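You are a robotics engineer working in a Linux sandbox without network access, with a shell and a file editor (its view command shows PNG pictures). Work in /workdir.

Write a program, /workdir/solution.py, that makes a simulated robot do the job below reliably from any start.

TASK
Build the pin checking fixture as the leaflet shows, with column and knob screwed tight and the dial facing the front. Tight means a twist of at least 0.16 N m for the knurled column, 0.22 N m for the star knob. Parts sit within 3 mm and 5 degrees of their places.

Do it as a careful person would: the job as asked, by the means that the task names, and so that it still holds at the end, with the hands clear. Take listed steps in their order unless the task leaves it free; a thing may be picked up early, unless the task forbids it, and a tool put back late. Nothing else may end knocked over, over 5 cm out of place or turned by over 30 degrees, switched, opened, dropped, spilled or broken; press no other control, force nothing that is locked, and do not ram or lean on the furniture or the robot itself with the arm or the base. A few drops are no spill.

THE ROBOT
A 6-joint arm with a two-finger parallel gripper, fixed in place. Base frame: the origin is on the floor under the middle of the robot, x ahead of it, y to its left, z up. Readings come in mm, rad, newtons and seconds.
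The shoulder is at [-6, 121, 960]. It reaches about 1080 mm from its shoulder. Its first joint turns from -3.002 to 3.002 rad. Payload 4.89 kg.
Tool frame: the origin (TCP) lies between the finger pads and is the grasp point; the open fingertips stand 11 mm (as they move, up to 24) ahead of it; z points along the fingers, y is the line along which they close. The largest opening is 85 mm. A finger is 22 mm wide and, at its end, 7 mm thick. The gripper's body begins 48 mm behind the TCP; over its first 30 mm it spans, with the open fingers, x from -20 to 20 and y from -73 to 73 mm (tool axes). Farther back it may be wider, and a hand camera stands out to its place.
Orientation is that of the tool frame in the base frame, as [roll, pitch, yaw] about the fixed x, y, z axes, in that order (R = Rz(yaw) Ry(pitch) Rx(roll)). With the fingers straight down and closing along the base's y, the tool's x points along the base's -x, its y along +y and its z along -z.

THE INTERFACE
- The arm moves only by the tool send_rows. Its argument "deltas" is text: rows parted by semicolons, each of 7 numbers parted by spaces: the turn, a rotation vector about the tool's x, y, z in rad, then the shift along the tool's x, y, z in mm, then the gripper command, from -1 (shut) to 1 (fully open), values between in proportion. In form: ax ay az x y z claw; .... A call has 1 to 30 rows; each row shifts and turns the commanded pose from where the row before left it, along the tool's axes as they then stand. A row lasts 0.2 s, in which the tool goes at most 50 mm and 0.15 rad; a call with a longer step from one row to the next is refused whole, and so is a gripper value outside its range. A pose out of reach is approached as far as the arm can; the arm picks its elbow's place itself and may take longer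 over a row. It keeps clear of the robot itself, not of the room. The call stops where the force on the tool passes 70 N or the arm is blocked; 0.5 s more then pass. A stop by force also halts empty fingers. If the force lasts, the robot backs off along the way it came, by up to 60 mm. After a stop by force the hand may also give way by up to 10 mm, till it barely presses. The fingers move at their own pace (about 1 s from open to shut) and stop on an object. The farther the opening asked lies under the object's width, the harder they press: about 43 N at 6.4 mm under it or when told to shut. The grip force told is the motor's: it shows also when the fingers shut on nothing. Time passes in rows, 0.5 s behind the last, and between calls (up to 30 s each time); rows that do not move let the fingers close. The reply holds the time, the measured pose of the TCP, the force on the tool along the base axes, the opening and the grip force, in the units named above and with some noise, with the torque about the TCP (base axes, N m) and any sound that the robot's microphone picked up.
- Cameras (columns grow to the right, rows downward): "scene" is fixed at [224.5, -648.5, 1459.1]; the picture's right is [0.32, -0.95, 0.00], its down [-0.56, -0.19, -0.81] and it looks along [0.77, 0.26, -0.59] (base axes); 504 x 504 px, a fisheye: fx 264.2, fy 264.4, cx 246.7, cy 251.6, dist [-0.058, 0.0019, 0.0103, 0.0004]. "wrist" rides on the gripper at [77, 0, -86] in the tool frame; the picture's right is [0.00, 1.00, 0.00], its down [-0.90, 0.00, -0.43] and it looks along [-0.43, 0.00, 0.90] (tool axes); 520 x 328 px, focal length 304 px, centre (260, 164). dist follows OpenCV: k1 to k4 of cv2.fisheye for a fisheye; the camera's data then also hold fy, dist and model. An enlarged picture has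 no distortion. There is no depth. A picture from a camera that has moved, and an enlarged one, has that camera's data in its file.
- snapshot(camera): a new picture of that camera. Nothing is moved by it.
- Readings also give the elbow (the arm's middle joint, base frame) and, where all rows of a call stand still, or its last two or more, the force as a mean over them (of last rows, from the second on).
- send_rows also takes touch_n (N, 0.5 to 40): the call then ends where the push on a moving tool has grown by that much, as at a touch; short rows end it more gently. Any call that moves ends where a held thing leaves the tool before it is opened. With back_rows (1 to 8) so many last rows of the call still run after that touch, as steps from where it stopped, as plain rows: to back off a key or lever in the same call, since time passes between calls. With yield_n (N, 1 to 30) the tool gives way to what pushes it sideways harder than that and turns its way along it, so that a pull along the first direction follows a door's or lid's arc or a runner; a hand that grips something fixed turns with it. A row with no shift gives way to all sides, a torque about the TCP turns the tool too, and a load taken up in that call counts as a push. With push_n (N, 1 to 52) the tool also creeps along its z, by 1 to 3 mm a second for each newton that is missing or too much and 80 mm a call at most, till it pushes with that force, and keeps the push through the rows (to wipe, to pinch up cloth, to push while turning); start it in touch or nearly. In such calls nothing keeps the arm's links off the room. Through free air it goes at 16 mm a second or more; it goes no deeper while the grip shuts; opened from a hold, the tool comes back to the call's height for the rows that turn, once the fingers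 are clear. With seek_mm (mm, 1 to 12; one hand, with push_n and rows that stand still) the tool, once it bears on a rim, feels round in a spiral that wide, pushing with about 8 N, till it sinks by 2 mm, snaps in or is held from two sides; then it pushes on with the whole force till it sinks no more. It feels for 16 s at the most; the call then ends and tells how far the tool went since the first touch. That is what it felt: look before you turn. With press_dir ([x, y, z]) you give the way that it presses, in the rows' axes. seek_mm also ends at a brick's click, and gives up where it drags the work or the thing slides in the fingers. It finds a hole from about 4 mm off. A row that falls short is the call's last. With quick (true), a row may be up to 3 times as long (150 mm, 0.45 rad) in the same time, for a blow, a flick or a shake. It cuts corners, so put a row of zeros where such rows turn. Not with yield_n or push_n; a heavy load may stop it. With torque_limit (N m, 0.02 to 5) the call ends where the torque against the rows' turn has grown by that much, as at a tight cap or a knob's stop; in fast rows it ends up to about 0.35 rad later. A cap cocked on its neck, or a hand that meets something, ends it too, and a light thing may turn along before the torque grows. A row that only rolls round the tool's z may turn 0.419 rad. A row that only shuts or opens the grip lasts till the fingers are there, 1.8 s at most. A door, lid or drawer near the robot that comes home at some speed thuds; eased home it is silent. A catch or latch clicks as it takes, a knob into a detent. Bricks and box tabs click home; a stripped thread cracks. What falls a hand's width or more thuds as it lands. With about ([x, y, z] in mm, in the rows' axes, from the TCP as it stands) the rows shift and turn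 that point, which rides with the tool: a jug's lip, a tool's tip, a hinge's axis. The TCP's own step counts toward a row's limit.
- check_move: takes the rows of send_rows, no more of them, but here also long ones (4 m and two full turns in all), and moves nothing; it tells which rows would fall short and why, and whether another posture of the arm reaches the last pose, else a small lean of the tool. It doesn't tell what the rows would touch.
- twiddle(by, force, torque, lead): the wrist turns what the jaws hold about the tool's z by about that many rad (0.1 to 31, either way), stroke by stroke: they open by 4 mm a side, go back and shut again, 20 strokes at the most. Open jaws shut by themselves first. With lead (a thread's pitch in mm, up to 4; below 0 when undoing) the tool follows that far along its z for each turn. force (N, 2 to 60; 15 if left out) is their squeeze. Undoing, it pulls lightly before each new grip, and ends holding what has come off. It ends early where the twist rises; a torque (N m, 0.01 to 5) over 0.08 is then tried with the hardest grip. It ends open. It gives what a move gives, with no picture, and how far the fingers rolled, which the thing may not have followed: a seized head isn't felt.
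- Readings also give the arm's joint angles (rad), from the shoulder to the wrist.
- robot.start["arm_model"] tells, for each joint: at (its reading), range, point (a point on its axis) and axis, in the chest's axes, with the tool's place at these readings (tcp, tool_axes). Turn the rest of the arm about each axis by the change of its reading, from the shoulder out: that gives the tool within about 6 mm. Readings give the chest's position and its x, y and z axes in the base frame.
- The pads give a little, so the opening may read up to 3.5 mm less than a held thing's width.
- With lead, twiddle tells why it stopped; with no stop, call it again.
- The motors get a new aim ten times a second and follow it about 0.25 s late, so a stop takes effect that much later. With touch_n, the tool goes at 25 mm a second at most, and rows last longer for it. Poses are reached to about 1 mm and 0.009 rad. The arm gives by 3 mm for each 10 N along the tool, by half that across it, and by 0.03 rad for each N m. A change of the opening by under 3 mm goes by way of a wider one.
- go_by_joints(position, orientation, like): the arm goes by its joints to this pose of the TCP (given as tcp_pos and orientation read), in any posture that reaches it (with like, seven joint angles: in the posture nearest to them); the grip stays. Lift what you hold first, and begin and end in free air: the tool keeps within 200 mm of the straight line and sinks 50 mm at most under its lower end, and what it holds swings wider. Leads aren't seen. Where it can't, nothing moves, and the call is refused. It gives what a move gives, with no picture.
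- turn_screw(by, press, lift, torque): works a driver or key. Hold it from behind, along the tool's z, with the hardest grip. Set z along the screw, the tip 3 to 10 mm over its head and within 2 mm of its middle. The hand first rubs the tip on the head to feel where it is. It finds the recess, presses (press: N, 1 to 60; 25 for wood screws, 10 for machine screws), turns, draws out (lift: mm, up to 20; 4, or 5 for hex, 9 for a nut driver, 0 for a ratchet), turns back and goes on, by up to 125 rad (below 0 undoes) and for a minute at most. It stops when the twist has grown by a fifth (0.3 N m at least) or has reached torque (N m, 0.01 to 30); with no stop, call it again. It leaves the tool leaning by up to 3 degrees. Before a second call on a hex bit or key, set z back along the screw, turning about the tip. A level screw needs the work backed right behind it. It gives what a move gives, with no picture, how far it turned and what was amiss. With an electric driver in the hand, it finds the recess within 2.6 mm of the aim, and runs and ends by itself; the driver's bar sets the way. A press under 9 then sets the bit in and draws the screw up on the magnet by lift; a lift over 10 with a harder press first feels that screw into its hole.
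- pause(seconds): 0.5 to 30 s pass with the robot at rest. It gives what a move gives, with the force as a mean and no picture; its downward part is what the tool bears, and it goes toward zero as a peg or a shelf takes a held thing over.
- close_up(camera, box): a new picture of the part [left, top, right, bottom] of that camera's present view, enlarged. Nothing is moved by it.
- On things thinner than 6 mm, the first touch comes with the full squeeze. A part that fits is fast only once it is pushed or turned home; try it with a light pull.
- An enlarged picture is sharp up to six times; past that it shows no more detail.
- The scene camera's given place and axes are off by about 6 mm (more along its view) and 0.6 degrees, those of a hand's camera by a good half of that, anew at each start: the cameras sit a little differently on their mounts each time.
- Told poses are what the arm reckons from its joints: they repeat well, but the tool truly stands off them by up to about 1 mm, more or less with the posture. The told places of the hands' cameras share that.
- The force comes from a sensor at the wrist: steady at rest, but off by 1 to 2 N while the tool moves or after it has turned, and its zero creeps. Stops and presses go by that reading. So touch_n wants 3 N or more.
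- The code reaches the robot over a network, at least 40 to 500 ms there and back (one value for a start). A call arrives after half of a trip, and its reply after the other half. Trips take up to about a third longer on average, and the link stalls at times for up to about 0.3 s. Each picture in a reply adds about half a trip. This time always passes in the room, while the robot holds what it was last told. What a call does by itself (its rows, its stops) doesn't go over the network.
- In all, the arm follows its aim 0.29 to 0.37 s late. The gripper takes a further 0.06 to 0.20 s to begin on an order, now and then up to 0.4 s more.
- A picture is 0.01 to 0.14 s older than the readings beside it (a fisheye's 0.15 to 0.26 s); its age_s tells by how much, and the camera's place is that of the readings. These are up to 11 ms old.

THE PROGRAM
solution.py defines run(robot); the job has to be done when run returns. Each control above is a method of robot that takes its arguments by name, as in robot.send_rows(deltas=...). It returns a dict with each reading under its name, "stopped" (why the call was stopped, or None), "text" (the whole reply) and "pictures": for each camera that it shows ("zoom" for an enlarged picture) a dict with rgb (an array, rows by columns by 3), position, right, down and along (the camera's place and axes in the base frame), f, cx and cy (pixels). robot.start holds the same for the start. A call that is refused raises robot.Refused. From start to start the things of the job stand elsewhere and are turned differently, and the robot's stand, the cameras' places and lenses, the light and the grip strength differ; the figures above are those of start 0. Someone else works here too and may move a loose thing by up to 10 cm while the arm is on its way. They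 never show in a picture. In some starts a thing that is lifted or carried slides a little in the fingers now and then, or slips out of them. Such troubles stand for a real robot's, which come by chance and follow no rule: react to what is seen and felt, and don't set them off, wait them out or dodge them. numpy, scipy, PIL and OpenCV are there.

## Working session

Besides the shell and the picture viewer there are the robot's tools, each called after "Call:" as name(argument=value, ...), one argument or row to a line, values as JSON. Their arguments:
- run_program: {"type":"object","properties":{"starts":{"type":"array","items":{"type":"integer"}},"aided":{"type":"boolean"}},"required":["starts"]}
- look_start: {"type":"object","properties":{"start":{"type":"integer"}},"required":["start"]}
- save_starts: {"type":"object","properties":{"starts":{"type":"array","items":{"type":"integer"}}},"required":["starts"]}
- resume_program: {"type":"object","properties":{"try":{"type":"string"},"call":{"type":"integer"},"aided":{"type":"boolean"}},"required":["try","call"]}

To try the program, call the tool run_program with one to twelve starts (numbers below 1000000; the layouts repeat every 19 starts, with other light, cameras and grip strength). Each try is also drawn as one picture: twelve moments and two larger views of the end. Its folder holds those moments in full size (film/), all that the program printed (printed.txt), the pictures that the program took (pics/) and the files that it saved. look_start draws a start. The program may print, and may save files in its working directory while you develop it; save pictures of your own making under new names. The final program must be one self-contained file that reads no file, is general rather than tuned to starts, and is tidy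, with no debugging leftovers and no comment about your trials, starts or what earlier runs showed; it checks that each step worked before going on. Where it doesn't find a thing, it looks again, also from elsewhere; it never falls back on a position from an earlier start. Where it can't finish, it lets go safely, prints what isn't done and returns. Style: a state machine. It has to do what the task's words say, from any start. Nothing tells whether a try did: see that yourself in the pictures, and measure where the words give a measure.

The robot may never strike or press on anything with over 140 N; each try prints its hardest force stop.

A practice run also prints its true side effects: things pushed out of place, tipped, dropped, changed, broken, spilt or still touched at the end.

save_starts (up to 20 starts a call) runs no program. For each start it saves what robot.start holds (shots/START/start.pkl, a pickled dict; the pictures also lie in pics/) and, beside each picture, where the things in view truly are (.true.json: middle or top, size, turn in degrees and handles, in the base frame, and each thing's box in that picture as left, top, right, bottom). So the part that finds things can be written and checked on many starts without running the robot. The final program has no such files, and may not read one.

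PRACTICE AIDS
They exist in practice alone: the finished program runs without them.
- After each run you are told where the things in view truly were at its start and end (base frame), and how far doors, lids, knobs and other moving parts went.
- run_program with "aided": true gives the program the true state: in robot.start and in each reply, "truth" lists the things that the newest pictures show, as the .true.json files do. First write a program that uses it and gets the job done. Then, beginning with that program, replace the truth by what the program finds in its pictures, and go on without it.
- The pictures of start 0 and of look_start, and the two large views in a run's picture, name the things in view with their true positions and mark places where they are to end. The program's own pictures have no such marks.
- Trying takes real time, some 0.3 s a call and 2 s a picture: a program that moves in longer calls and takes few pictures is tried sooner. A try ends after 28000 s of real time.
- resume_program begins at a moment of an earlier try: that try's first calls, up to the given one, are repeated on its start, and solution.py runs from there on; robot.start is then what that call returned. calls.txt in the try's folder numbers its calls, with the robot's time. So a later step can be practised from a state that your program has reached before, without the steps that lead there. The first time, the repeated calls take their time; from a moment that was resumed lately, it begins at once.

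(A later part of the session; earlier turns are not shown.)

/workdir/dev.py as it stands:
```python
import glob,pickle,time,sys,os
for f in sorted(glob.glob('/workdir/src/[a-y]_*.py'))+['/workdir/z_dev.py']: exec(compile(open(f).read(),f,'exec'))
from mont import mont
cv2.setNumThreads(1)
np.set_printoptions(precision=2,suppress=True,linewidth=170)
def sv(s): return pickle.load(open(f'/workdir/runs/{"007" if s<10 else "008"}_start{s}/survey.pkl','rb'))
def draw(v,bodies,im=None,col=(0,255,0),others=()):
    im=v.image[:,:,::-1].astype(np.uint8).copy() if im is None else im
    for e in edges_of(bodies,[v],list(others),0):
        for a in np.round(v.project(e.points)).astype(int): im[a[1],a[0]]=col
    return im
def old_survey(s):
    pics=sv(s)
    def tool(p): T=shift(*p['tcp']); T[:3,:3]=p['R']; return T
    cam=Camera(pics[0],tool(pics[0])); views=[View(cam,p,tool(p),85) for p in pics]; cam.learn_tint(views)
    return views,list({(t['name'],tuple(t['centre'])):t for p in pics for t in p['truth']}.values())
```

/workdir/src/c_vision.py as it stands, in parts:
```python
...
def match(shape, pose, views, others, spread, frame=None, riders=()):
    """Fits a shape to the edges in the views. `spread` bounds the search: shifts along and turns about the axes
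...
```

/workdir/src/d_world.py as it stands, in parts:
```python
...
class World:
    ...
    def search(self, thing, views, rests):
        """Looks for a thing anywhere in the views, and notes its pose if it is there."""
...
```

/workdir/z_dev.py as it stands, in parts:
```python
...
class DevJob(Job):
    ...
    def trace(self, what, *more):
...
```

```bash
cd /workdir; cat src/g_job.py
```

```text
# ---------------------------------------------------------------- the job

STATIONS = [(450, -10, -10), (450, 420, -10), (570, 420, 5), (720, 420, 14), (720, -10, 14), (570, -10, 5)]
TILES = [[0, 0, 325, 205], [195, 0, 520, 205]]
LOOKOUTS = [(x, y, BENCH) for x, side in ((400, 1), (650, -1), (900, 1)) for y in (-220, 150, 520)[::side]]
PROBES = [np.array([x, y, 0]) for x in range(-2, 3) for y in range(-2, 3) if abs(x * y) < 4]
PITCH = 1.25
LOBE = 60 * DEGREE
PATIENCE = 16    # how often a state may be entered for the same part


class Job:
    """The state machine. Each state is a method that returns the next one, or raises Trouble."""

    def __init__(self, robot):
        self.robot = robot
        self.arm = Arm(robot)
        self.camera = Camera(robot.start['pictures']['wrist'], self.arm.pose)
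        self.world = World()
        self.planner = Planner(self.world, self.camera)
        self.overview = []
        self.part = self.plan = None
        self.calibrated = False
        self.shaken = False     # whether something has fallen since the fixture was last inspected
        self.visits = collections.Counter()

    def run(self):
        state = self.survey
        while state:
            self.visits[state.__name__, self.part] += 1
            if self.visits[state.__name__, self.part] > PATIENCE:
                state = self.finish
            try:
                state = state()
            except (Trouble, self.robot.Refused) as trouble:
                print(f'{self.part.name if self.part else "bench"}, {state.__name__}: {trouble}')
                state = None if state == self.finish else self.recover

    # ---- moving and looking

    def travel(self, goal):
        stopped = self.arm.follow(self.planner.route(self.arm.pose, goal, self.arm.opening, self.load))
        if stopped or self.arm.miss(goal) > 12:
            raise Trouble(f'the arm did not get there ({stopped or "it fell short"})')

    def picture(self, box=None):
        if box is None:
            picture = self.robot.snapshot(camera='wrist')['pictures']['wrist']
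        else:
            picture = self.robot.close_up(camera='wrist', box=box)['pictures']['zoom']
        return View(self.camera, picture, self.arm.pose, self.arm.width)

    def close_up(self, *things):
        points = np.vstack([apply(thing.pose, thing.kind.shape.points) for thing in things])
        return self.picture(self.camera.box_round(points, self.arm.pose))

    def face(self, thing, distance, azimuth, point=None):
        point = thing.middle if point is None else point
        self.travel(self.planner.vantage(thing, point, distance, azimuth, self.arm.opening, self.load))

    def sight_base(self, views, spread, weight=1.0):
        base = self.world.base
        found = self.world.fit(base, views, spread)
        self.trace('base', found)
        if found.support < 0.5:
            base.lose()
            raise Trouble('the base is not where it was')
        base.pose = blend(base.pose, found.pose, weight)

    # ---- the part in the hand

    @property
    def load(self):
        return self.part if self.part and self.part.carrier is self.arm else None

    @property
    def holding(self):
        return self.arm.width > self.plan.width - 5

    @property
    def pads(self):
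        """The frame between the pads, in the tool's."""
        return shift(z=finger_reach(self.plan.width) - 8)

    def fit_load(self, view, along, across, degrees):
        """Fits the held part, letting it lie somewhat farther along the fingers, across them, or turned."""
        spread = (across, 0.7, along, 0.008, degrees * DEGREE, 0.01)
        return match(*self.part.body, [view], self.world.bodies(self.part), spread, self.arm.pose @ self.pads)

    def check_hold(self):
        if not self.holding:
            raise Trouble('it has slipped out of the fingers')

    def sight_load(self):
        """Follows the held part up if it has slid in the fingers; returns whether it is seen there."""
        self.check_hold()
        view = self.close_up(self.part)
        still = self.fit_load(view, 0.3, 0.7, 0.5)
        self.trace('load', still)
        slid = max((self.fit_load(view, along, 0.3, degrees) for along, degrees in ((5, 3), (14, 15), (4, 30))),
                   key=lambda found: found.support)
        self.trace('load', slid)
        if slid.support > max(still.support + 0.1, 0.45):
            self.part.pose = slid.pose
        return max(still.support, slid.support) > 0.45

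    def target(self):
        """The pose of the tool at which the held part is at its goal."""
        goal = self.plan.goal
        if self.plan.fitting:
            goal = shift(*self.world.play(self.part)) @ self.world.base.pose @ goal
        return goal @ inverse(self.part.place)

    def height_to_go(self):
        return self.arm.height - self.target()[2, 3]

    def hover(self, height):
        """Brings the lower end of the held part to a height straight above its goal."""
        target, points = self.target(), apply(self.part.place, self.part.kind.shape.points)
        heights = apply(target, points)[:, 2]
        tip = points[heights < heights.min() + 0.5].mean(0)
        for _ in range(2):
            self.arm.glide(shift(z=height) @ target, 4, tip)
        self.trace('hover', target)

    def insert(self, enough):
        """Lowers the held part to within `enough` of its seat; where it catches, it is tried a little to each side.
        If it gets no lower than a slide in the fingers explains, but is hemmed in, it has arrived too."""
        arm = self.arm
        self.hover(min(self.part.kind.entry + 3, self.height_to_go() + 1))
        lowest, spots, tries = math.inf, [], 0
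        for force in [5] * 22 + [8] * 10:
            arm.move_by((0, 0, -self.height_to_go() - 3), 0.8, touch_n=force)
            self.trace('touch', self.target())
            self.check_hold()
            height, tries = self.height_to_go(), tries + 1
            if height < lowest - 1.5 or not spots:
                lowest, spots, tries = height, self.spots_to_try(height < self.part.kind.entry - 4), 0
            if height < enough or tries in (3, 7) and height < enough + 8 and self.is_hemmed_in():
                return
            spot = spots.pop(0)
            arm.move_by((0, 0, max(spot[2] - arm.height, 1)), 3)
            arm.move_by((spot - arm.pose[:3, 3]) * [1, 1, 0], 3)
        raise Trouble('it does not go in')

    def is_hemmed_in(self):
        """Whether the held part meets something to both sides along the fingers' closing line."""
        arm, start = self.arm, self.arm.pose
        arm.move_by(UP, 3)
        met = all(arm.glide(shift(z=1) @ start @ shift(y=side), 0.8, touch_n=5) for side in (4, -4))
        arm.glide(start, 1)
        self.trace('hemmed in', met)
        return met

    def spots_to_try(self, engaged):
        """Places for the TCP just above and beside where it is: first toward the seat, the way it is pushed,
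        and along the pads, where the hold is least well known."""
        arm = self.arm
        lead = np.array(arm.reply['wrist_force']) / 6 if engaged else self.target()[:3, 3] - arm.pose[:3, 3]
        lead = np.clip(lead, -1, 1) * [1, 1, 0]
        probes = [probe for probe in PROBES if 0 < norm(probe) < (1.5 if engaged else 3)]
        probes.sort(key=lambda probe: norm(probe - lead) + 0.5 * abs((probe - lead) @ arm.pose[:3, 1]))
        return [arm.pose[:3, 3] + probe + 2 * UP for probe in probes]

    def let_go(self):
        arm, part = self.arm, self.part
        part.put(part.pose)
        arm.set_opening(max(self.plan.width + 7, arm.width), 2)
        clear = backed_off(arm.pose, part.kind.shape, part.pose)
        arm.glide(arm.pose @ shift(z=-12), 4)
        arm.glide(clear, 15)
        arm.set_opening(OPEN)

    # ---- states

    def survey(self):
        """Looks over the whole bench."""
        self.arm.set_opening(OPEN)
        self.overview = []
        for x, y, tilt in STATIONS:
            self.travel(shift(x, y, BENCH + 370) @ turn(y=-tilt * DEGREE) @ DOWN)
            self.overview += [self.picture(tile) for tile in TILES]
        self.camera.learn_tint(self.overview)
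        self.world.map_bench(self.overview)
        return self.calibrate

    def calibrate(self):
        """Learns from views of the base how the camera sits; then finds all else in the survey's pictures."""
        world, base = self.world, self.world.base
        world.search_each(base, self.overview)
        if base.pose is None:
            raise Trouble('the base is not seen')
        world.find_leaflet(self.overview)
        views = []
        for height, rolls in ((215, (-2.1, 0, 2.1)), (135, (2.1, 0, -2.1))):
            for roll in rolls:
                over = shift(*base.middle[:2], BENCH + height) @ DOWN
                self.travel(self.planner.within_reach(np.r_[Posture(over).polar[:5], roll]))
                views.append(self.close_up(base))
        fit = calibrate(self.camera, base, views)
        self.trace('calibration', fit)
        if fit < 0.7:
            self.camera.correction = np.eye(4)
            raise Trouble('the views of the base do not agree')
        self.calibrated = True
        world.map_bench(views)
        world.find_all(self.overview)
        return self.choose

    def choose(self):
        """Takes up the leaflet's next part."""
        world = self.world
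        left = [part for part in world.parts if part.carrier is not world.base]
        self.part = left[0] if left else self.part
        if world.base.pose is None or self.part.pose is None:
            return self.hunt
        if self.shaken or not left:
            return self.inspect
        return self.prepare if world.engaged(self.part) else self.locate

    def hunt(self):
        """Looks for the base or the part, whichever is missing: from three sides round where it was,
        then all over the bench."""
        world = self.world
        thing = world.base if world.base.pose is None else self.part.carrier or self.part
        turned = self.visits['hunt', self.part] - 1
        turned = 0.4 * (turned % 4) * (-1) ** turned
        looks = [(point, [turned]) for point in LOOKOUTS]
        if thing.last_seen is not None:
            looks.insert(0, ((*thing.last_seen[:2], BENCH + 20), [turned - 1.6, turned, turned + 1.6]))
        for point, angles in looks:
            views = []
            for angle in angles:
                self.face(None, 330, bearing_of(point) + angle, point)
                views.append(self.picture())
            world.refresh(views, thing)
            if thing.pose is not None:
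                return self.choose
        raise Trouble(f'the {thing.name} is not found')

    def locate(self):
        """Sees where the part is now, and what is round it."""
        part = self.part
        self.face(part, 330, bearing_of(part.middle))
        self.world.refresh([self.picture()], part.carrier or part)
        return self.prepare if part.pose is not None and self.world.base.pose is not None else self.choose

    def prepare(self):
        """Plans to fit the part; or first to move it to a better place, or to move a part that is in its way."""
        part, planner = self.part, self.planner
        near = self.world.neighbours(part)
        in_the_way = [other for gap, other in near if gap < 3 and other.middle[2] > part.middle[2] + 5
                      and apply(other.pose, other.kind.shape.points)[:, 2].min() > BENCH + 5]
        self.plan = None if in_the_way else planner.plan_fitting(part) or planner.plan_moving(part)
        for other in in_the_way or [other for _, other in near]:
            if not self.plan:
                self.part, self.plan = other, planner.plan_moving(other)
        if not self.plan:
            part.false_leads.append(part.middle)
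            part.lose()
            raise Trouble('there is no way to grip it')
        return self.aim

    def aim(self):
        """Measures the part closely from two sides, ending over it."""
        part, shape = self.part, self.part.kind.shape
        over = backed_off(part.pose @ self.plan.hold, shape, part.pose)
        self.face(part, 190 + shape.radius, heading(over @ DOWN) + math.copysign(QUARTER, Posture(over).roll))
        views = [self.close_up(part)]
        self.travel(over)
        views.append(self.close_up(part))
        found = self.world.fit(part, views, level(4, 6, 1.5))
        self.trace('aim', found)
        if min(support([(shape, found.pose)], [view], self.world.bodies(part))[0] for view in views) < 0.5:
            part.false_leads.append(part.middle)
            part.lose()
            raise Trouble('it is not where it was seen')
        as_planned = angle_between(found.pose[:3, 1], part.pose[:3, 1]) < 20 * DEGREE
        part.pose = found.pose
        return self.grip if as_planned else self.prepare

    def grip(self):
        arm, part, plan = self.arm, self.part, self.plan
        tool = part.pose @ plan.hold
        arm.set_opening(plan.opening, 2)
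        arm.glide(backed_off(tool, part.kind.shape, part.pose) @ shift(z=25))
        stopped = arm.glide(tool, 3, touch_n=7)
        if arm.miss(tool) > 4:
            raise Trouble(f'the hand met something on the way in ({stopped})')
        arm.set_opening(0, 2)
        self.trace('grip', tool)
        if not plan.width - 5 < arm.width < plan.width + 2.5:
            raise Trouble(f'the fingers shut to {arm.width:.0f} mm, not to {plan.width:.0f} mm')
        offset = inverse(arm.pose @ self.pads) @ tool @ self.pads
        squared = shift(offset[0, 3], 0, offset[2, 3]) @ turn(y=turn_vector(offset)[1])
        part.put(arm.pose @ self.pads @ squared @ inverse(plan.hold @ self.pads), arm)
        found = self.fit_load(self.close_up(part), 0.3, 3, 0.5)
        self.trace('load', found)
        if found.support < 0.45:
            raise Trouble('it is not seen as it should lie in the fingers')
        seen = shift(x=(inverse(arm.pose) @ found.pose - part.place)[0, 3]) @ part.place
        part.place = blend(part.place, seen, 0.5)
        return self.lift

    def lift(self):
        """Lifts the part clear; or, if it is in its place already and only sits amiss, goes on to set it right."""
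        arm, part, plan = self.arm, self.part, self.plan
        engaged = self.world.engaged(part)
        if engaged and plan.fitting:
            return self.screw if part.kind.torque else self.seat
        arm.move_by((0, 0, 26 + engaged * part.kind.entry), 4)
        self.check_hold()
        return self.carry if plan.fitting else self.set_down

    def carry(self):
        """Brings the part over its seat, checking on the way where the base is and how the part is held."""
        entry = self.part.kind.entry
        lowest = apply(self.world.base.pose @ self.plan.goal, self.part.kind.shape.points)[:, 2].min()
        high = shift(z=max(entry + 30, BENCH + 135 - lowest)) @ self.target()
        self.travel(self.planner.within_reach(Posture(high).polar))
        self.sight_base([self.picture()], level(4, 2, 0.3), 0.2)
        self.arm.glide(shift(z=entry + 16) @ self.target(), 10)
        if not self.sight_load():
            raise Trouble('it is not seen as it should lie in the fingers')
        self.sight_base([self.picture()], level(1.2, 0.6, 0.3), 0.5)
        return self.screw if self.part.kind.torque else self.seat

    def seat(self):
        """Sets the part into its seat; once more if it has only given way in the fingers."""
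        self.insert(3)
        if self.height_to_go() < 3 and self.sight_load() and self.height_to_go() > 3.5:
            return self.seat
        return self.release

    def screw(self):
        """Sets the part on its thread and runs it down till the twist begins to rise."""
        arm, part = self.arm, self.part
        if self.load and self.height_to_go() > part.kind.entry - 3:
            self.insert(part.kind.entry - 3)
        part.put(self.world.base.pose @ self.plan.goal)
        for _ in range(4):
            stopped = arm.note(self.robot.twiddle(by=31, lead=PITCH, force=20, torque=0.07))['stopped']
            self.trace('twiddle', self.world.base.pose @ self.plan.goal @ self.plan.hold)
            if stopped:
                break
        arm.opening = arm.width
        return self.tighten

    def tighten(self):
        """Turns the part on in small steps, reading the twist at rest after each. The column gets more than
        the knob, so that it stands when the knob is tightened."""
        arm, (asked, aim) = self.arm, self.part.kind.torque
        arm.glide(arm.pose @ turn(z=-round(Posture(arm.pose).roll / LOBE) * LOBE))
        slack, twists, twist = arm.twist, [0.0, 0.0], 0.0
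        arm.set_opening(0, 2)
        while twist < aim and len(twists) < 32:
            arm.follow([arm.pose @ turn(z=3 * LEAST_TURN * row) for row in (1, 2)], 2)
            twists.append(arm.twist - slack)
            twist = max(twist, np.mean(twists[-3:]))
            self.trace('twist', round(twists[-1], 2))
        return self.release if twist > asked + 0.04 else self.screw

    def release(self):
        self.let_go()
        return self.verify

    def set_down(self):
        arm = self.arm
        self.travel(shift(z=60) @ self.target())
        self.sight_load()
        arm.glide(shift(z=8) @ self.target(), 4, touch_n=7)
        arm.move_by((0, 0, -self.height_to_go() - 12), 0.8, touch_n=4)
        self.trace('set down', self.target())
        self.part.put(self.plan.goal if self.holding else self.part.pose)
        self.let_go()
        return self.choose

    def judge_fit(self, part, views):
        """Notes how a part sits in the fixture. If it sits amiss, it counts as loose again."""
        found = self.world.measure(part, views)
        beside, above, degrees = self.world.misfit(part, found.pose)
        self.trace('verify', found, part, 'misfit %.1f mm %.1f up %.1f deg' % (beside, above, degrees))
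        if found.support < 0.45 and found.seen > 0.25:
            print(f'{part.name}: it is not seen in its place')
            part.lose()
        elif beside > part.kind.tolerance or above > 2.8 or degrees > 4.5:
            print(f'{part.name}: it sits {math.hypot(beside, above):.1f} mm and {degrees:.1f} degrees off its place')
            part.put(found.pose)
        else:
            part.put(found.pose, self.world.base)

    def verify(self):
        """Checks from two sides that the part sits in its seat."""
        world, part = self.world, self.part
        part.put(shift(*world.play(part)) @ world.base.pose @ self.plan.goal, world.base)
        views, azimuth = [], heading(self.arm.pose @ DOWN)
        for offset in (0, math.copysign(QUARTER, Posture(self.arm.pose).roll)):
            self.face(part, 200, azimuth + offset)
            views.append(self.close_up(part, world.base))
        self.sight_base(views, level(1.5, 1, 1))
        for thing in [world.named['gauge arm']] * (part.kind is KINDS['knob']) + [part]:
            self.judge_fit(thing, views)
        return self.choose

    def inspect(self):
        """Checks from three sides that the fitted parts, as far as they show, have stayed where they were."""
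        world, views = self.world, []
        for angle in (-1.9, 0, 1.9):
            self.face(None, 260, bearing_of(world.base.middle) + angle, world.base.middle + 45 * UP)
            views.append(self.close_up(world.base, *world.riders(world.base)))
        self.sight_base(views, level(3, 2, 1))
        for part in world.riders(world.base):
            unmoved = match(*part.body, views, world.bodies(part), (0.7, 0.7, 0.7, 0.01, 0.01, 0.01))
            self.trace('inspect', unmoved, part)
            if unmoved.support < 0.6 and unmoved.seen > 0.35:
                self.judge_fit(part, views)
        self.shaken = False
        return self.finish if len(world.riders(world.base)) == len(world.parts) else self.choose

    def recover(self):
        """Gets the hand free and empty, so that the step can be begun anew."""
        arm, part = self.arm, self.part
        if self.load and not self.holding:
            part.lose()
            self.shaken = True
        if self.load:
            arm.move_by((0, 0, max(BENCH + 190 - arm.height, 0)), 4, touch_n=20)
            self.plan = self.planner.plan_putting_away(part, self.plan.width) or self.plan
            return self.finish if self.plan.fitting else self.set_down
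        arm.set_opening(max(arm.opening, arm.width + 7), 2)
        if arm.height < BENCH + 190:
            arm.glide(arm.pose @ shift(z=-60), 5, touch_n=20)
        arm.set_opening(OPEN)
        return self.choose if self.calibrated else self.survey

    def finish(self):
        """Leaves the hand empty and clear, and tells what is left undone."""
        arm, world = self.arm, self.world
        left = [part.name for part in world.parts if part.carrier is not world.base]
        print('Not done: ' + ', '.join(left) if left else 'The fixture is built.')
        if self.load and self.holding:
            for spot in world.free_spots(self.part)[:1]:
                self.travel(shift(*(spot - arm.pose[:3, 3]) * [1, 1, 0]) @ arm.pose)
            arm.move_by((0, 0, BENCH - arm.height), 2, touch_n=5)
            self.let_go()
        self.travel(self.planner.within_reach(Posture(shift(z=max(BENCH + 300 - arm.height, 0)) @ arm.pose).polar))
        return None


def run(robot):
    Job(robot).run()
```

```bash
cd /workdir; cat rec.py ed.py t_disc.py ev.py ts.sh tru.py pv.py resume.py t_plan.py; ls runs | tail -30
```

```text
"""job,view = at(RUN, call): the world as of the last 'choose' before the call, and view(call)."""
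from replay import *
def at(run,call):
    d='/workdir/runs/'+run; P=Player(d); L=P.all; states=pickle.load(open(d+'/states.pkl','rb'))
    job=DevJob(P); load_state(job,states[max(k for k in states if k<=call)])
    def view(c):
        c=min(i for i in P.files if i>=c)
        j=max(i for i in range(c) if 'tcp_pos' in L[i][2]); job.arm.note(L[j][2])
        v=View(job.camera,list(P.full(c)['pictures'].values())[0],job.arm.pose,job.arm.width); v.call=c; return v
    def views(c,n): return [view(i) for i in sorted(P.files) if i>c][:n] if False else [view(i) for i in [i for i in sorted(P.files) if i>c][:n]]
    def truth(name,c,near=None):
        name=NAMES.get(name,name)
        for i in range(c,-1,-1):
            T=[t for t in L[i][2].get('truth') or [] if t['name']==name]
            if near is not None: T=[t for t in T if min([norm(np.array(t['centre'])-m) for m in near]+[99])>8]
            if T: return T[0]
    return job,views,truth
def tilt(pose): return math.degrees(math.acos(np.clip(pose[2,2],-1,1)))
def sub(f,a,b):
    f='/workdir/'+(f if '.' in f else 'src/'+[x for x in __import__("os").listdir("/workdir/src") if x.startswith(f+"_")][0])
    s=open(f).read(); assert s.count(a)==1,(f,a,s.count(a)); open(f,'w').write(s.replace(a,b))
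def between(f,a,b,new):
    """replaces from the start of a up to (not including) b"""
    f='/workdir/'+(f if '.' in f else 'src/'+[x for x in __import__("os").listdir("/workdir/src") if x.startswith(f+"_")][0])
    s=open(f).read(); assert s.count(a)==1,(f,a,s.count(a)); i=s.index(a); j=s.index(b,i+1) if b else len(s); open(f,'w').write(s[:i]+new+s[j:])
from rec import *
ims=[]
for run,name,c,n,reach in [('027_start14','knurled column',189,3,230),('027_start14','knurled column',229,2,70),('027_start12','brass bush',407,3,230),('027_start12','brass bush',400,2,45),('027_start16','right vee block',76,2,50),('026_start2','thick washer',363,3,230),('027_start8','thick washer',314,3,230),('027_start26','end stop',107,3,230),('027_start14','left vee block',46,3,230)]:
    job,views,truth=at(run,c); w=job.world; th=w.named[name]; V=views(c,n); th.false_leads=[]
    t=truth(name,V[-1].call,w.lookalikes(th)); centre=np.array(t['centre'])+([40,30,0] if reach>100 else [4,3,2])
    th.carrier=th.place=None; t0=time.time()
    f=w.discover(th,V,centre,reach,2 if reach>100 else 6)
    if f.pose is None: print(run,name,'none'); continue
    th.pose=f.pose
    print(run,name,'%.1fs s=%.2f'%(time.time()-t0,f.support),th.middle-t['centre'],'tilt %.0f/%d'%(tilt(f.pose),t['tilt']))
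"""python ev.py RUN..: last true poses (aided logs) against the seats"""
import pickle,sys,math,numpy as np
SE={'end stop':(-32.5,-38,776),'reference pin':(0,-38,785.3),'knurled column':(0,20,807.5),'guide rod':(0,52,790.5),'height sleeve':(0,20,804),'gauge arm':(0,6.8,821),'thick washer':(0,20,832.5),'star knob':(0,20,849.7),'brass bush':(0,-38,826.5),'dial gauge':(0,-38,848.5)}
for run in sys.argv[1:]:
    L=pickle.load(open(f'/workdir/runs/{run}/log.pkl','rb')); last={}; vees=[]
    for l in L:
        T=l[2].get('truth') or []
        for t in T: last[t['name']]=t
        v=[t for t in T if t['name']=='vee block']
        if len(v)==2: vees=v
    b=last['fixture base']; a=math.radians(b['yaw']); R=np.array([[math.cos(a),math.sin(a)],[-math.sin(a),math.cos(a)]]); out=[]
    for t in vees+[last[n] for n in SE if n in last]:
        p=np.r_[R@(np.array(t['centre'][:2])-b['centre'][:2]),t['centre'][2]]
        s=SE.get(t['name']) or (math.copysign(17,p[0]),-38,771); d=np.linalg.norm(p-s)
        tilt=min(t['tilt'],180-t['tilt']) if t['name'].split()[-1] in('rod','sleeve','washer','arm') else abs(t['tilt']-90) if 'pin' in t['name'] else t['tilt']
        dy=(t['yaw']-b['yaw']+180)%360-180
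        yaw=abs(dy) if t['name'] in('gauge arm','dial gauge') else min(abs(dy),180-abs(dy)) if 'vee' in t['name'] else 0
        if d>1.8 or max(tilt,yaw)>=2: out.append('%s d%.1f t%d y%d%s'%(t['name'].split()[-1],d,tilt,yaw,' BAD' if d>3 or math.hypot(tilt,yaw)>5 else ''))
    print(run,'FAIL' if any('BAD' in o for o in out) else 'ok  ','; '.join(out)[:150],'|',open(f'/workdir/runs/{run}/trace.txt').read().strip().split('\n')[-1][:60])
#!/bin/bash
# short trace: troubles, plans that are not plain, verifies out of the ordinary
for d in "$@"; do echo "=== $d"; python - "$d" <<'P'
import sys,re
out=[];touch=0
for l in open('/workdir/runs/%s/trace.txt'%sys.argv[1]):
    l=l.rstrip()
    if l.startswith('   touch'): touch+=1; continue
    if l.startswith('   twist'):
        if not out or not out[-1].startswith('   twist'): out.append('   twist')
        out[-1]+=' '+l.split()[1]; continue
    if l.startswith('>>'):
        if l.split()[1]=='tighten' and out and out[-1].startswith('   twist'): out[-1]+=' |'
        if touch>1: out.append('   touches %d'%touch)
        touch=0; last=l
        if l.split()[1] in('hunt','recover','finish','set_down','inspect'): out.append(l)
        continue
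    m=re.search(r's=([0-9.]+)',l)
    if l.startswith(('   base','   load','   aim','   inspect')) and m and float(m.group(1))>=0.62: continue
    if l.startswith(('   grip','   hover','   set down','   leaflet [')): continue
    if l.startswith('   twiddle') and (l.endswith('  ') or 'rose to the torque' in l or l.split()[-2]=='w'): continue
    if l.startswith('   calibration') and float(l.split()[1])>0.85: continue
    if l.startswith('   plan') and ' FIT ' in l: continue
    if l.startswith('   IN-HAND'):
        v=[float(x) for x in re.findall(r'-?\d+\.?\d*',l)]
        if max(map(abs,v[:3]))<1.5 and v[3]<3: continue
    if l.startswith('   verify'):
        a,c,b=map(float,re.search(r'misfit (\S+) mm (\S+) up (\S+) deg',l).groups())
        if a<1.6 and c<2 and b<3.4 and float(m.group(1))>0.6: continue
    out.append(l[:170]+('' if l.startswith('   plan') else '  @'+' '.join(last.split()[1:2]+last.split()[-2:-1])))
print('\n'.join(out[:int(__import__('os').environ.get('N',40))]))
P
done
import pickle,sys
L=pickle.load(open(f'/workdir/runs/{sys.argv[1]}/log.pkl','rb')); last={}
for i,l in enumerate(L):
    for t in l[2].get('truth') or []:
        if any(n in t['name'] for n in sys.argv[2:]):
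            v=([int(x) for x in t['centre']],int(t['yaw']),t['tilt'])
            if v not in last.setdefault(t['name'],[])[-2 if 'vee' in t['name'] else -1:]: last[t['name']].append(v); print(i,t['name'],*v)
"""python pv.py RUN call...: raw pictures at these calls (nearest picture at or after)."""
import sys,pickle,glob,os,cv2
from mont import mont
ims=[]
d=None
for a in sys.argv[1:]:
    if '_' in a:
        d='/workdir/runs/'+a; L=pickle.load(open(d+'/log.pkl','rb'))
        fs=sorted((f for f in glob.glob(d+'/pics/*.png') if 'scene' not in f),key=lambda f:int(os.path.basename(f).split('_')[0]))
        files=dict(zip([i for i,l in enumerate(L) if l[2].get('pictures')],fs)); continue
    c=min(i for i in files if i>=int(a)); im=cv2.imread(files[c]); cv2.putText(im,str(c),(4,16),0,.55,(0,0,255),2); ims.append(im)
mont(ims,'/workdir/pics/d.png',int(os.environ.get('C',3)),float(os.environ.get('S',1)))
"""python resume.py RUN CALL [experiment.py]: builds the dev solution with the state of RUN at its last 'choose' at or before CALL."""
import sys,os,pickle,base64,zlib,subprocess
d='/workdir/runs/'+sys.argv[1]; call=int(sys.argv[2])
states=pickle.load(open(d+'/states.pkl','rb'))
c=max(k for k in states if k<=call); print('resume at call',c)
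subprocess.run(['/workdir/build.sh','dev'])
with open('/workdir/solution.py','a') as f:
    f.write('\n\nimport base64, zlib\nRESUME = pickle.loads(zlib.decompress(base64.b64decode(%r)))\n'%base64.b64encode(zlib.compress(pickle.dumps(states[c]))))
    if len(sys.argv)>3: f.write(open(sys.argv[3]).read()+'\nEXPERIMENT = experiment\n')
from dev import *
from multiprocessing import Pool
def one(s):
    pics=sv(s); st=pickle.load(open(f'shots/{s}/start.pkl','rb'))
    class R: start=st
    job=Job(R); w=job.world
    truth=list({(t['name'],tuple(t['centre'])):t for p in pics for t in p['truth']}.values())
    for th in w.things:
        c=[t for t in truth if t['name']==NAMES.get(th.name,th.name)]
        if c and not th.carrier: th.pose=truth_pose(th,c[0]); truth.remove(c[0])
    views,_=old_survey(s); w.map_bench(views); w.find_leaflet(views); w.mark_clutter()
    out=[]
    for p in w.parts:
        if p.pose is not None:
            t0=time.time(); pl=job.planner.plan_fitting(p) or job.planner.plan_moving(p); dt=time.time()-t0
            if not pl: out.append(p.name+':NONE')
            else:
                l=lean_of(p.pose@pl.hold)/DEGREE; yaw=heading(inverse(p.seat)@pl.goal)/DEGREE
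                tips=apply(pl.hold,[0,0,finger_reach(pl.width)]); d=norm(tips-apply(holds(p.kind)[0][np.argmin([norm(h[:3,:2]-pl.hold[:3,:2])+c for h,_,c in zip(*holds(p.kind))])],[0,0,finger_reach(pl.width)]))
                out.append('%s:%s%s%s%s%s'%(p.name.split()[-1],'d%.0f '%d if d>.5 and l<1 else '','' if pl.fitting else 'MOVE ','L%.0f '%l if l>1 else '','yaw%.0f '%yaw if 'dial' in p.name and pl.fitting else '','%.0fs'%dt if dt>2 else ''))
        p.put(w.base.pose@p.seat,w.base)
    return '%d '%s+' '.join(o for o in out if not o.endswith(':'))
with Pool(2) as p:
    for r in p.imap(one,[int(a) for a in sys.argv[1:]] or range(19)): print(r,flush=True)
017_start6
018_start6
019_start0
019_start1
019_start2
019_start3
020_start3
021_start3
022_start3
023_start3
024_start3
025_start3
026_start0
026_start1
026_start2
026_start4
026_start5
026_start7
027_start10
027_start11
027_start12
027_start13
027_start14
027_start15
027_start16
027_start17
027_start18
027_start26
027_start8
027_start9
```

```bash
cd /workdir; export OMP_NUM_THREADS=1; python ev.py $(ls runs | grep ^027); N=22 ./ts.sh 027_start14 027_start16 027_start12; cat replay.py
```

```text
027_start10 ok    | The fixture is built.
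027_start11 ok    | Not done: reference pin
027_start12 FAIL bush d274.4 t90 y0 BAD; gauge d385.0 t90 y76 BAD | Not done: brass bush, dial gauge
027_start13 FAIL column d306.4 t0 y0 BAD; rod d393.1 t0 y0 BAD; sleeve d259.5 t0 y0 BAD; arm d356.8 t0 y58 BAD; washer d222.8 t0 y0 BAD; knob d231.2 t0 y0 BAD; bush d5 | Not done: reference pin, knurled column, guide rod, height s
027_start14 FAIL column d220.3 t78 y0 BAD; rod d293.4 t0 y0 BAD; sleeve d309.5 t0 y0 BAD; arm d232.4 t0 y133 BAD; washer d339.8 t0 y0 BAD; knob d280.4 t9 y0 BAD; bush  | Not done: knurled column, guide rod, height sleeve, gauge ar
027_start15 ok    | The fixture is built.
027_start16 FAIL block d3.2 t170 y0 BAD; pin d8.5 t6 y0 BAD; gauge d0.8 t0 y2 | The fixture is built.
027_start17 ok    | The fixture is built.
027_start18 ok    | The fixture is built.
027_start26 ok    | The fixture is built.
027_start8 ok    | The fixture is built.
027_start9 ok    | The fixture is built.
=== 027_start14
left vee block, lift: it has slipped out of the fingers  @lift 42
>> recover left vee block call 43 t=91
>> hunt left vee block call 46 t=99
>> inspect left vee block call 52 t=109
   IN-HAND error (tool frame) [ 0.12 -0.54  1.77] tilt 0.9  @verify 170
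knurled column, carry: the arm did not get there (stopped in row 8: the held thing left the tool; the commanded pose is now the measured one)  @carry 186
>> recover knurled column call 187 t=371
>> hunt knurled column call 189 t=374
knurled column, hunt: the knurled column is not found  @hunt 189
>> recover knurled column call 213 t=422
>> hunt knurled column call 215 t=425
>> inspect knurled column call 221 t=438
   plan knurled column MOVE w 26 open 42 lean pick 36 tips [-0.   5.6 20.2] goal [ 590. -255.  740.    0.    0.  135.]
   aim s=0.33 seen=1.00 [ 1.44  2.59  0.16  0.   -0.    1.14]  @aim 229
knurled column, aim: it is not where it was seen  @aim 229
>> recover knurled column call 233 t=470
>> hunt knurled column call 236 t=476
   plan knurled column MOVE w 26 open 42 lean pick 6 tips [ 0.   6.5 23.5] goal [ 560. -285.  756.  -91.   37.  -34.]
   aim s=0.41 seen=0.90 [ 0.61 -2.48 -0.87  0.   -0.   -1.81]  @aim 244
knurled column, aim: it is not where it was seen  @aim 244
>> recover knurled column call 248 t=503
>> hunt knurled column call 251 t=510
=== 027_start16
   WRONG right vee block None [884.0, 189.0, 753.0]  @calibrate 19
   touches 3
>> hunt right vee block call 66 t=130
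   plan right vee block MOVE w 36 open 52 lean pick 30 tips [-5.2  0.  17.5] goal [621.  26. 746. -35.  85.  35.]
   aim s=0.23 seen=1.00 [-2.1  -3.6   0.89 -0.   -0.   -5.67]  @aim 76
right vee block, aim: it is not where it was seen  @aim 76
>> recover right vee block call 80 t=156
>> hunt right vee block call 83 t=162
>> hunt right vee block call 97 t=190
   plan right vee block MOVE w 36 open 52 lean pick 30 tips [-5.2  0.  17.5] goal [621.  26. 746. -35.  85.  35.]
>> set_down right vee block call 131 t=254
   plan right vee block MOVE w 36 open 52 lean pick 60 tips [-4.7  0.  10.6] goal [ 640. -260.  740.    0.    0.    0.]
   load s=0.54 seen=0.66 [-0.27 -0.17 -0.07  0.   -0.01  0.06]  @grip 146
>> set_down right vee block call 152 t=302
   touches 2
   IN-HAND error (tool frame) [-0.94  0.03  1.89] tilt 1.0  @verify 188
   verify s=0.61 seen=0.96 [-2.45 -0.06 -3.29  0.02 -0.44  2.39] reference pin misfit 2.0 mm 2.7 up 2.4 deg  @verify 246
   IN-HAND error (tool frame) [ 2.68 -0.21  5.1 ] tilt 2.3  @verify 246
   twist 0.25 0.29 0.28 0.25 0.51
   plan thick washer MOVE w 26 open 42 lean pick 30 tips [5.6 5.6 7.3] goal [ 640. -195.  740.    0.    0.  -90.]
>> set_down thick washer call 390 t=830
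   plan star knob MOVE w 35.5 open 51.5 lean pick 15 tips [ 1.7  0.  10.2] goal [ 640. -195.  740.    0.    0.  -90.]
=== 027_start12
bench, calibrate: the base is not seen  @calibrate 19
>> recover  call 19 t=17
   WRONG brass bush None [711.0, 95.0, 751.0]  @calibrate 40
   touches 2
   load s=0.37 seen=0.54 [-0.22  0.05  0.   -0.01 -0.01  0.01]  @carry 96
   touches 5
   IN-HAND error (tool frame) [ 0.26 -0.16  3.11] tilt 0.5  @verify 180
   twist 0.17 0.21 0.26 0.29 0.29 0.29 0.47
   IN-HAND error (tool frame) [-0.21 -0.53  0.17] tilt 3.1  @verify 309
   load s=0.60 seen=0.64 [-0.38  0.09 -0.03  0.   -0.   -0.02]  @grip 348
   twist 0.11 0.1 0.12 0.11 0.16 0.17 0.22 0.23 0.29 0.35
brass bush, grip: the fingers shut to 0 mm, not to 20 mm  @grip 391
>> recover brass bush call 395 t=978
   plan brass bush MOVE w 20 open 36 lean pick 0 tips [-0. -0. 20.] goal [ 505. -310.  762.   69.  166.    0.]
   aim s=0.30 seen=1.00 [-0.61 -4.27  1.39 -0.    0.   -0.1 ]  @aim 400
brass bush, aim: it is not where it was seen  @aim 400
>> recover brass bush call 404 t=993
>> hunt brass bush call 407 t=999
   plan brass bush MOVE w 20 open 36 lean pick 0 tips [-0. -0. 20.] goal [ 505. -310.  762.  166.  -69.   -0.]
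   aim s=0.44 seen=1.00 [-3.89  0.87  0.86 -0.   -0.    0.11]  @aim 425
brass bush, aim: it is not where it was seen  @aim 425
>> recover brass bush call 429 t=1040
"""from replay import *; job=replay('runs/014_start6', upto=call) re-runs the current code against the recorded replies."""
from dev import *
class Stop(BaseException): pass
class Player:
    class Refused(Exception): pass
    def __init__(s,d,upto=None):
        s.d=d; s.all=pickle.load(open(d+'/log.pkl','rb')); s.upto=upto or len(s.all)-1; s.log=[s.all[0]]
        fs=sorted((f for f in glob.glob(d+'/pics/*.png') if 'scene' not in f),key=lambda f:int(os.path.basename(f).split('_')[0])); s.files=dict(zip([i for i,l in enumerate(s.all) if l[2].get('pictures')],fs)); s.start=s.full(0)
    def full(s,i):
        r=dict(s.all[i][2])
        r['pictures']={n:dict(p,rgb=cv2.imread(s.files[i])[:,:,::-1].copy()) for n,p in r.get('pictures',{}).items() if n!='scene'}
        return r
    def __getattr__(s,name):
        def call(**kw):
            i=len(s.log)
            if i>s.upto or s.all[i][0]!=name: print('STOP at',i,name); raise Stop
            s.log.append(s.all[i])
            if 'refused' in s.all[i][2]: raise s.Refused(s.all[i][2]['refused'])
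            return s.full(i)
        return call
def replay(d,upto=None,quiet=True):
    import io,contextlib
    job=DevJob(Player(d,upto)); job.taken=[]; pic=job.picture
    def picture(*a): v=pic(*a); v.call=len(job.robot.log)-1; job.taken.append(v); return v
    job.picture=picture
    with contextlib.redirect_stdout(io.StringIO() if quiet else sys.stdout):
        try: job.run()
        except Stop: pass
    return job
def show(d,calls,out='pics/d.png',cols=3,quiet=True):
    """Overlays, for the pictures at these calls, the world as believed right after the state that took them."""
    import io,contextlib
    job=DevJob(Player(d,None)); ims={}; pend=[]; pic=job.picture
    def flush():
        for v in pend: 
            b=job.world.bodies(); ims[v.call]=draw(v,b); cv2.putText(ims[v.call],str(v.call),(4,16),0,.55,(0,0,255),2)
        pend.clear()
    def picture(*a):
        v=pic(*a); v.call=len(job.robot.log)-1
        if v.call in calls: pend.append(v)
        return v
    job.picture=picture; ent=job.enter; fol=job.arm.follow
    def enter(s):
        try: return ent(s)
        finally:
            flush()
            if len(ims)==len(calls): raise Stop
    def follow(*a,**k):
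        if job.load: flush()
        return fol(*a,**k)
    job.enter=enter; job.arm.follow=follow
    with contextlib.redirect_stdout(io.StringIO() if quiet else sys.stdout):
        try: job.run()
        except Stop: pass
    L=[ims[c] for c in calls if c in ims]; L+=[L[0]*0]*(-len(L)%cols)
    cv2.imwrite(out,np.vstack([np.hstack(L[i:i+cols]) for i in range(0,len(L),cols)])); return job
if __name__=='__main__': show(sys.argv[1],[int(a) for a in sys.argv[2:]])
```

```bash
cd /workdir; python - <<'E'
import glob,re,collections,numpy as np
S=collections.defaultdict(list)
for f in sorted(glob.glob('runs/02[67]*/trace.txt')):
    part=None
    for l in open(f):
        if l.startswith('>>'):
            w=l.split(); part=' '.join(w[2:w.index('call')])
        m=re.match(r'   (aim|verify|inspect) s=([0-9.]+) seen=([0-9.]+)',l)
        if m:
            p=part if m.group(1)=='aim' else re.search(r'\] (.*?)( misfit|$)',l.strip()).group(1)
            S[m.group(1),p.split()[-1]].append(float(m.group(2)))
for k in sorted(S): print(k,len(S[k]),np.round(np.sort(S[k])[:9],2),'med %.2f'%np.median(S[k]))
E
```

```text
('aim', 'arm') 20 [0.73 0.76 0.76 0.78 0.86 0.88 0.9  0.93 0.93] med 0.93
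('aim', 'block') 41 [0.23 0.78 0.79 0.84 0.9  0.91 0.92 0.92 0.92] med 0.94
('aim', 'bush') 14 [0.3  0.44 0.92 0.97 0.98 0.98 0.99 0.99 0.99] med 0.99
('aim', 'column') 19 [0.33 0.41 0.48 0.74 0.75 0.75 0.78 0.79 0.81] med 0.81
('aim', 'gauge') 16 [0.72 0.72 0.75 0.78 0.79 0.81 0.82 0.83 0.84] med 0.83
('aim', 'knob') 21 [0.1  0.11 0.34 0.67 0.76 0.79 0.79 0.79 0.8 ] med 0.82
('aim', 'pin') 20 [0.42 0.77 0.82 0.83 0.83 0.84 0.84 0.85 0.87] med 0.88
('aim', 'rod') 15 [0.87 0.9  0.9  0.94 0.94 0.94 0.95 0.95 0.95] med 0.95
('aim', 'sleeve') 17 [0.79 0.89 0.94 0.98 0.98 0.99 0.99 0.99 0.99] med 0.99
('aim', 'stop') 20 [0.87 0.88 0.93 0.95 0.95 0.96 0.97 0.98 0.98] med 0.98
('aim', 'washer') 20 [0.12 0.85 0.95 0.97 0.97 0.97 0.97 0.98 0.98] med 0.98
('inspect', 'arm') 12 [0.88 0.88 0.9  0.92 0.92 0.93 0.94 0.94 0.95] med 0.94
('inspect', 'block') 28 [0.55 0.81 0.88 0.92 0.92 0.93 0.93 0.93 0.94] med 0.96
('inspect', 'bush') 9 [0.6  0.72 0.73 0.76 0.78 0.81 0.88 0.89 0.93] med 0.78
('inspect', 'column') 12 [0.57 0.71 0.81 0.81 0.83 0.83 0.85 0.85 0.85] med 0.84
('inspect', 'gauge') 9 [0.83 0.85 0.86 0.86 0.86 0.88 0.9  0.91 0.92] med 0.86
('inspect', 'knob') 11 [0.83 0.83 0.84 0.84 0.85 0.86 0.86 0.88 0.88] med 0.86
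('inspect', 'pin') 13 [0.49 0.59 0.65 0.66 0.74 0.74 0.76 0.77 0.77] med 0.76
('inspect', 'rod') 12 [0.65 0.67 0.7  0.72 0.74 0.76 0.8  0.81 0.81] med 0.78
('inspect', 'sleeve') 12 [0.64 0.82 0.82 0.91 0.93 0.95 0.97 0.97 0.98] med 0.96
('inspect', 'stop') 13 [0.91 0.95 0.95 0.96 0.97 0.98 0.99 0.99 0.99] med 0.99
('inspect', 'washer') 11 [0.66 0.84 0.86 0.88 0.88 0.89 0.91 0.92 0.93] med 0.89
('verify', 'arm') 33 [0.81 0.82 0.82 0.86 0.87 0.88 0.88 0.9  0.91] med 0.94
('verify', 'block') 43 [0.62 0.71 0.9  0.91 0.93 0.93 0.94 0.94 0.94] med 0.97
('verify', 'bush') 9 [0.83 0.84 0.85 0.85 0.86 0.86 0.87 0.88 0.89] med 0.86
('verify', 'column') 17 [0.78 0.79 0.81 0.82 0.83 0.84 0.84 0.85 0.86] med 0.86
('verify', 'gauge') 10 [0.7  0.76 0.77 0.79 0.79 0.82 0.82 0.86 0.92] med 0.80
('verify', 'knob') 13 [0.27 0.3  0.31 0.83 0.84 0.84 0.85 0.86 0.87] med 0.85
('verify', 'pin') 22 [0.56 0.56 0.61 0.71 0.72 0.73 0.74 0.76 0.76] med 0.78
('verify', 'rod') 17 [0.69 0.73 0.74 0.75 0.75 0.76 0.79 0.83 0.84] med 0.84
('verify', 'sleeve') 17 [0.89 0.92 0.93 0.93 0.95 0.96 0.97 0.97 0.97] med 0.97
('verify', 'stop') 20 [0.93 0.96 0.96 0.97 0.97 0.97 0.97 0.98 0.98] med 0.98
('verify', 'washer') 15 [0.94 0.94 0.95 0.96 0.97 0.97 0.97 0.98 0.98] med 0.98
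```

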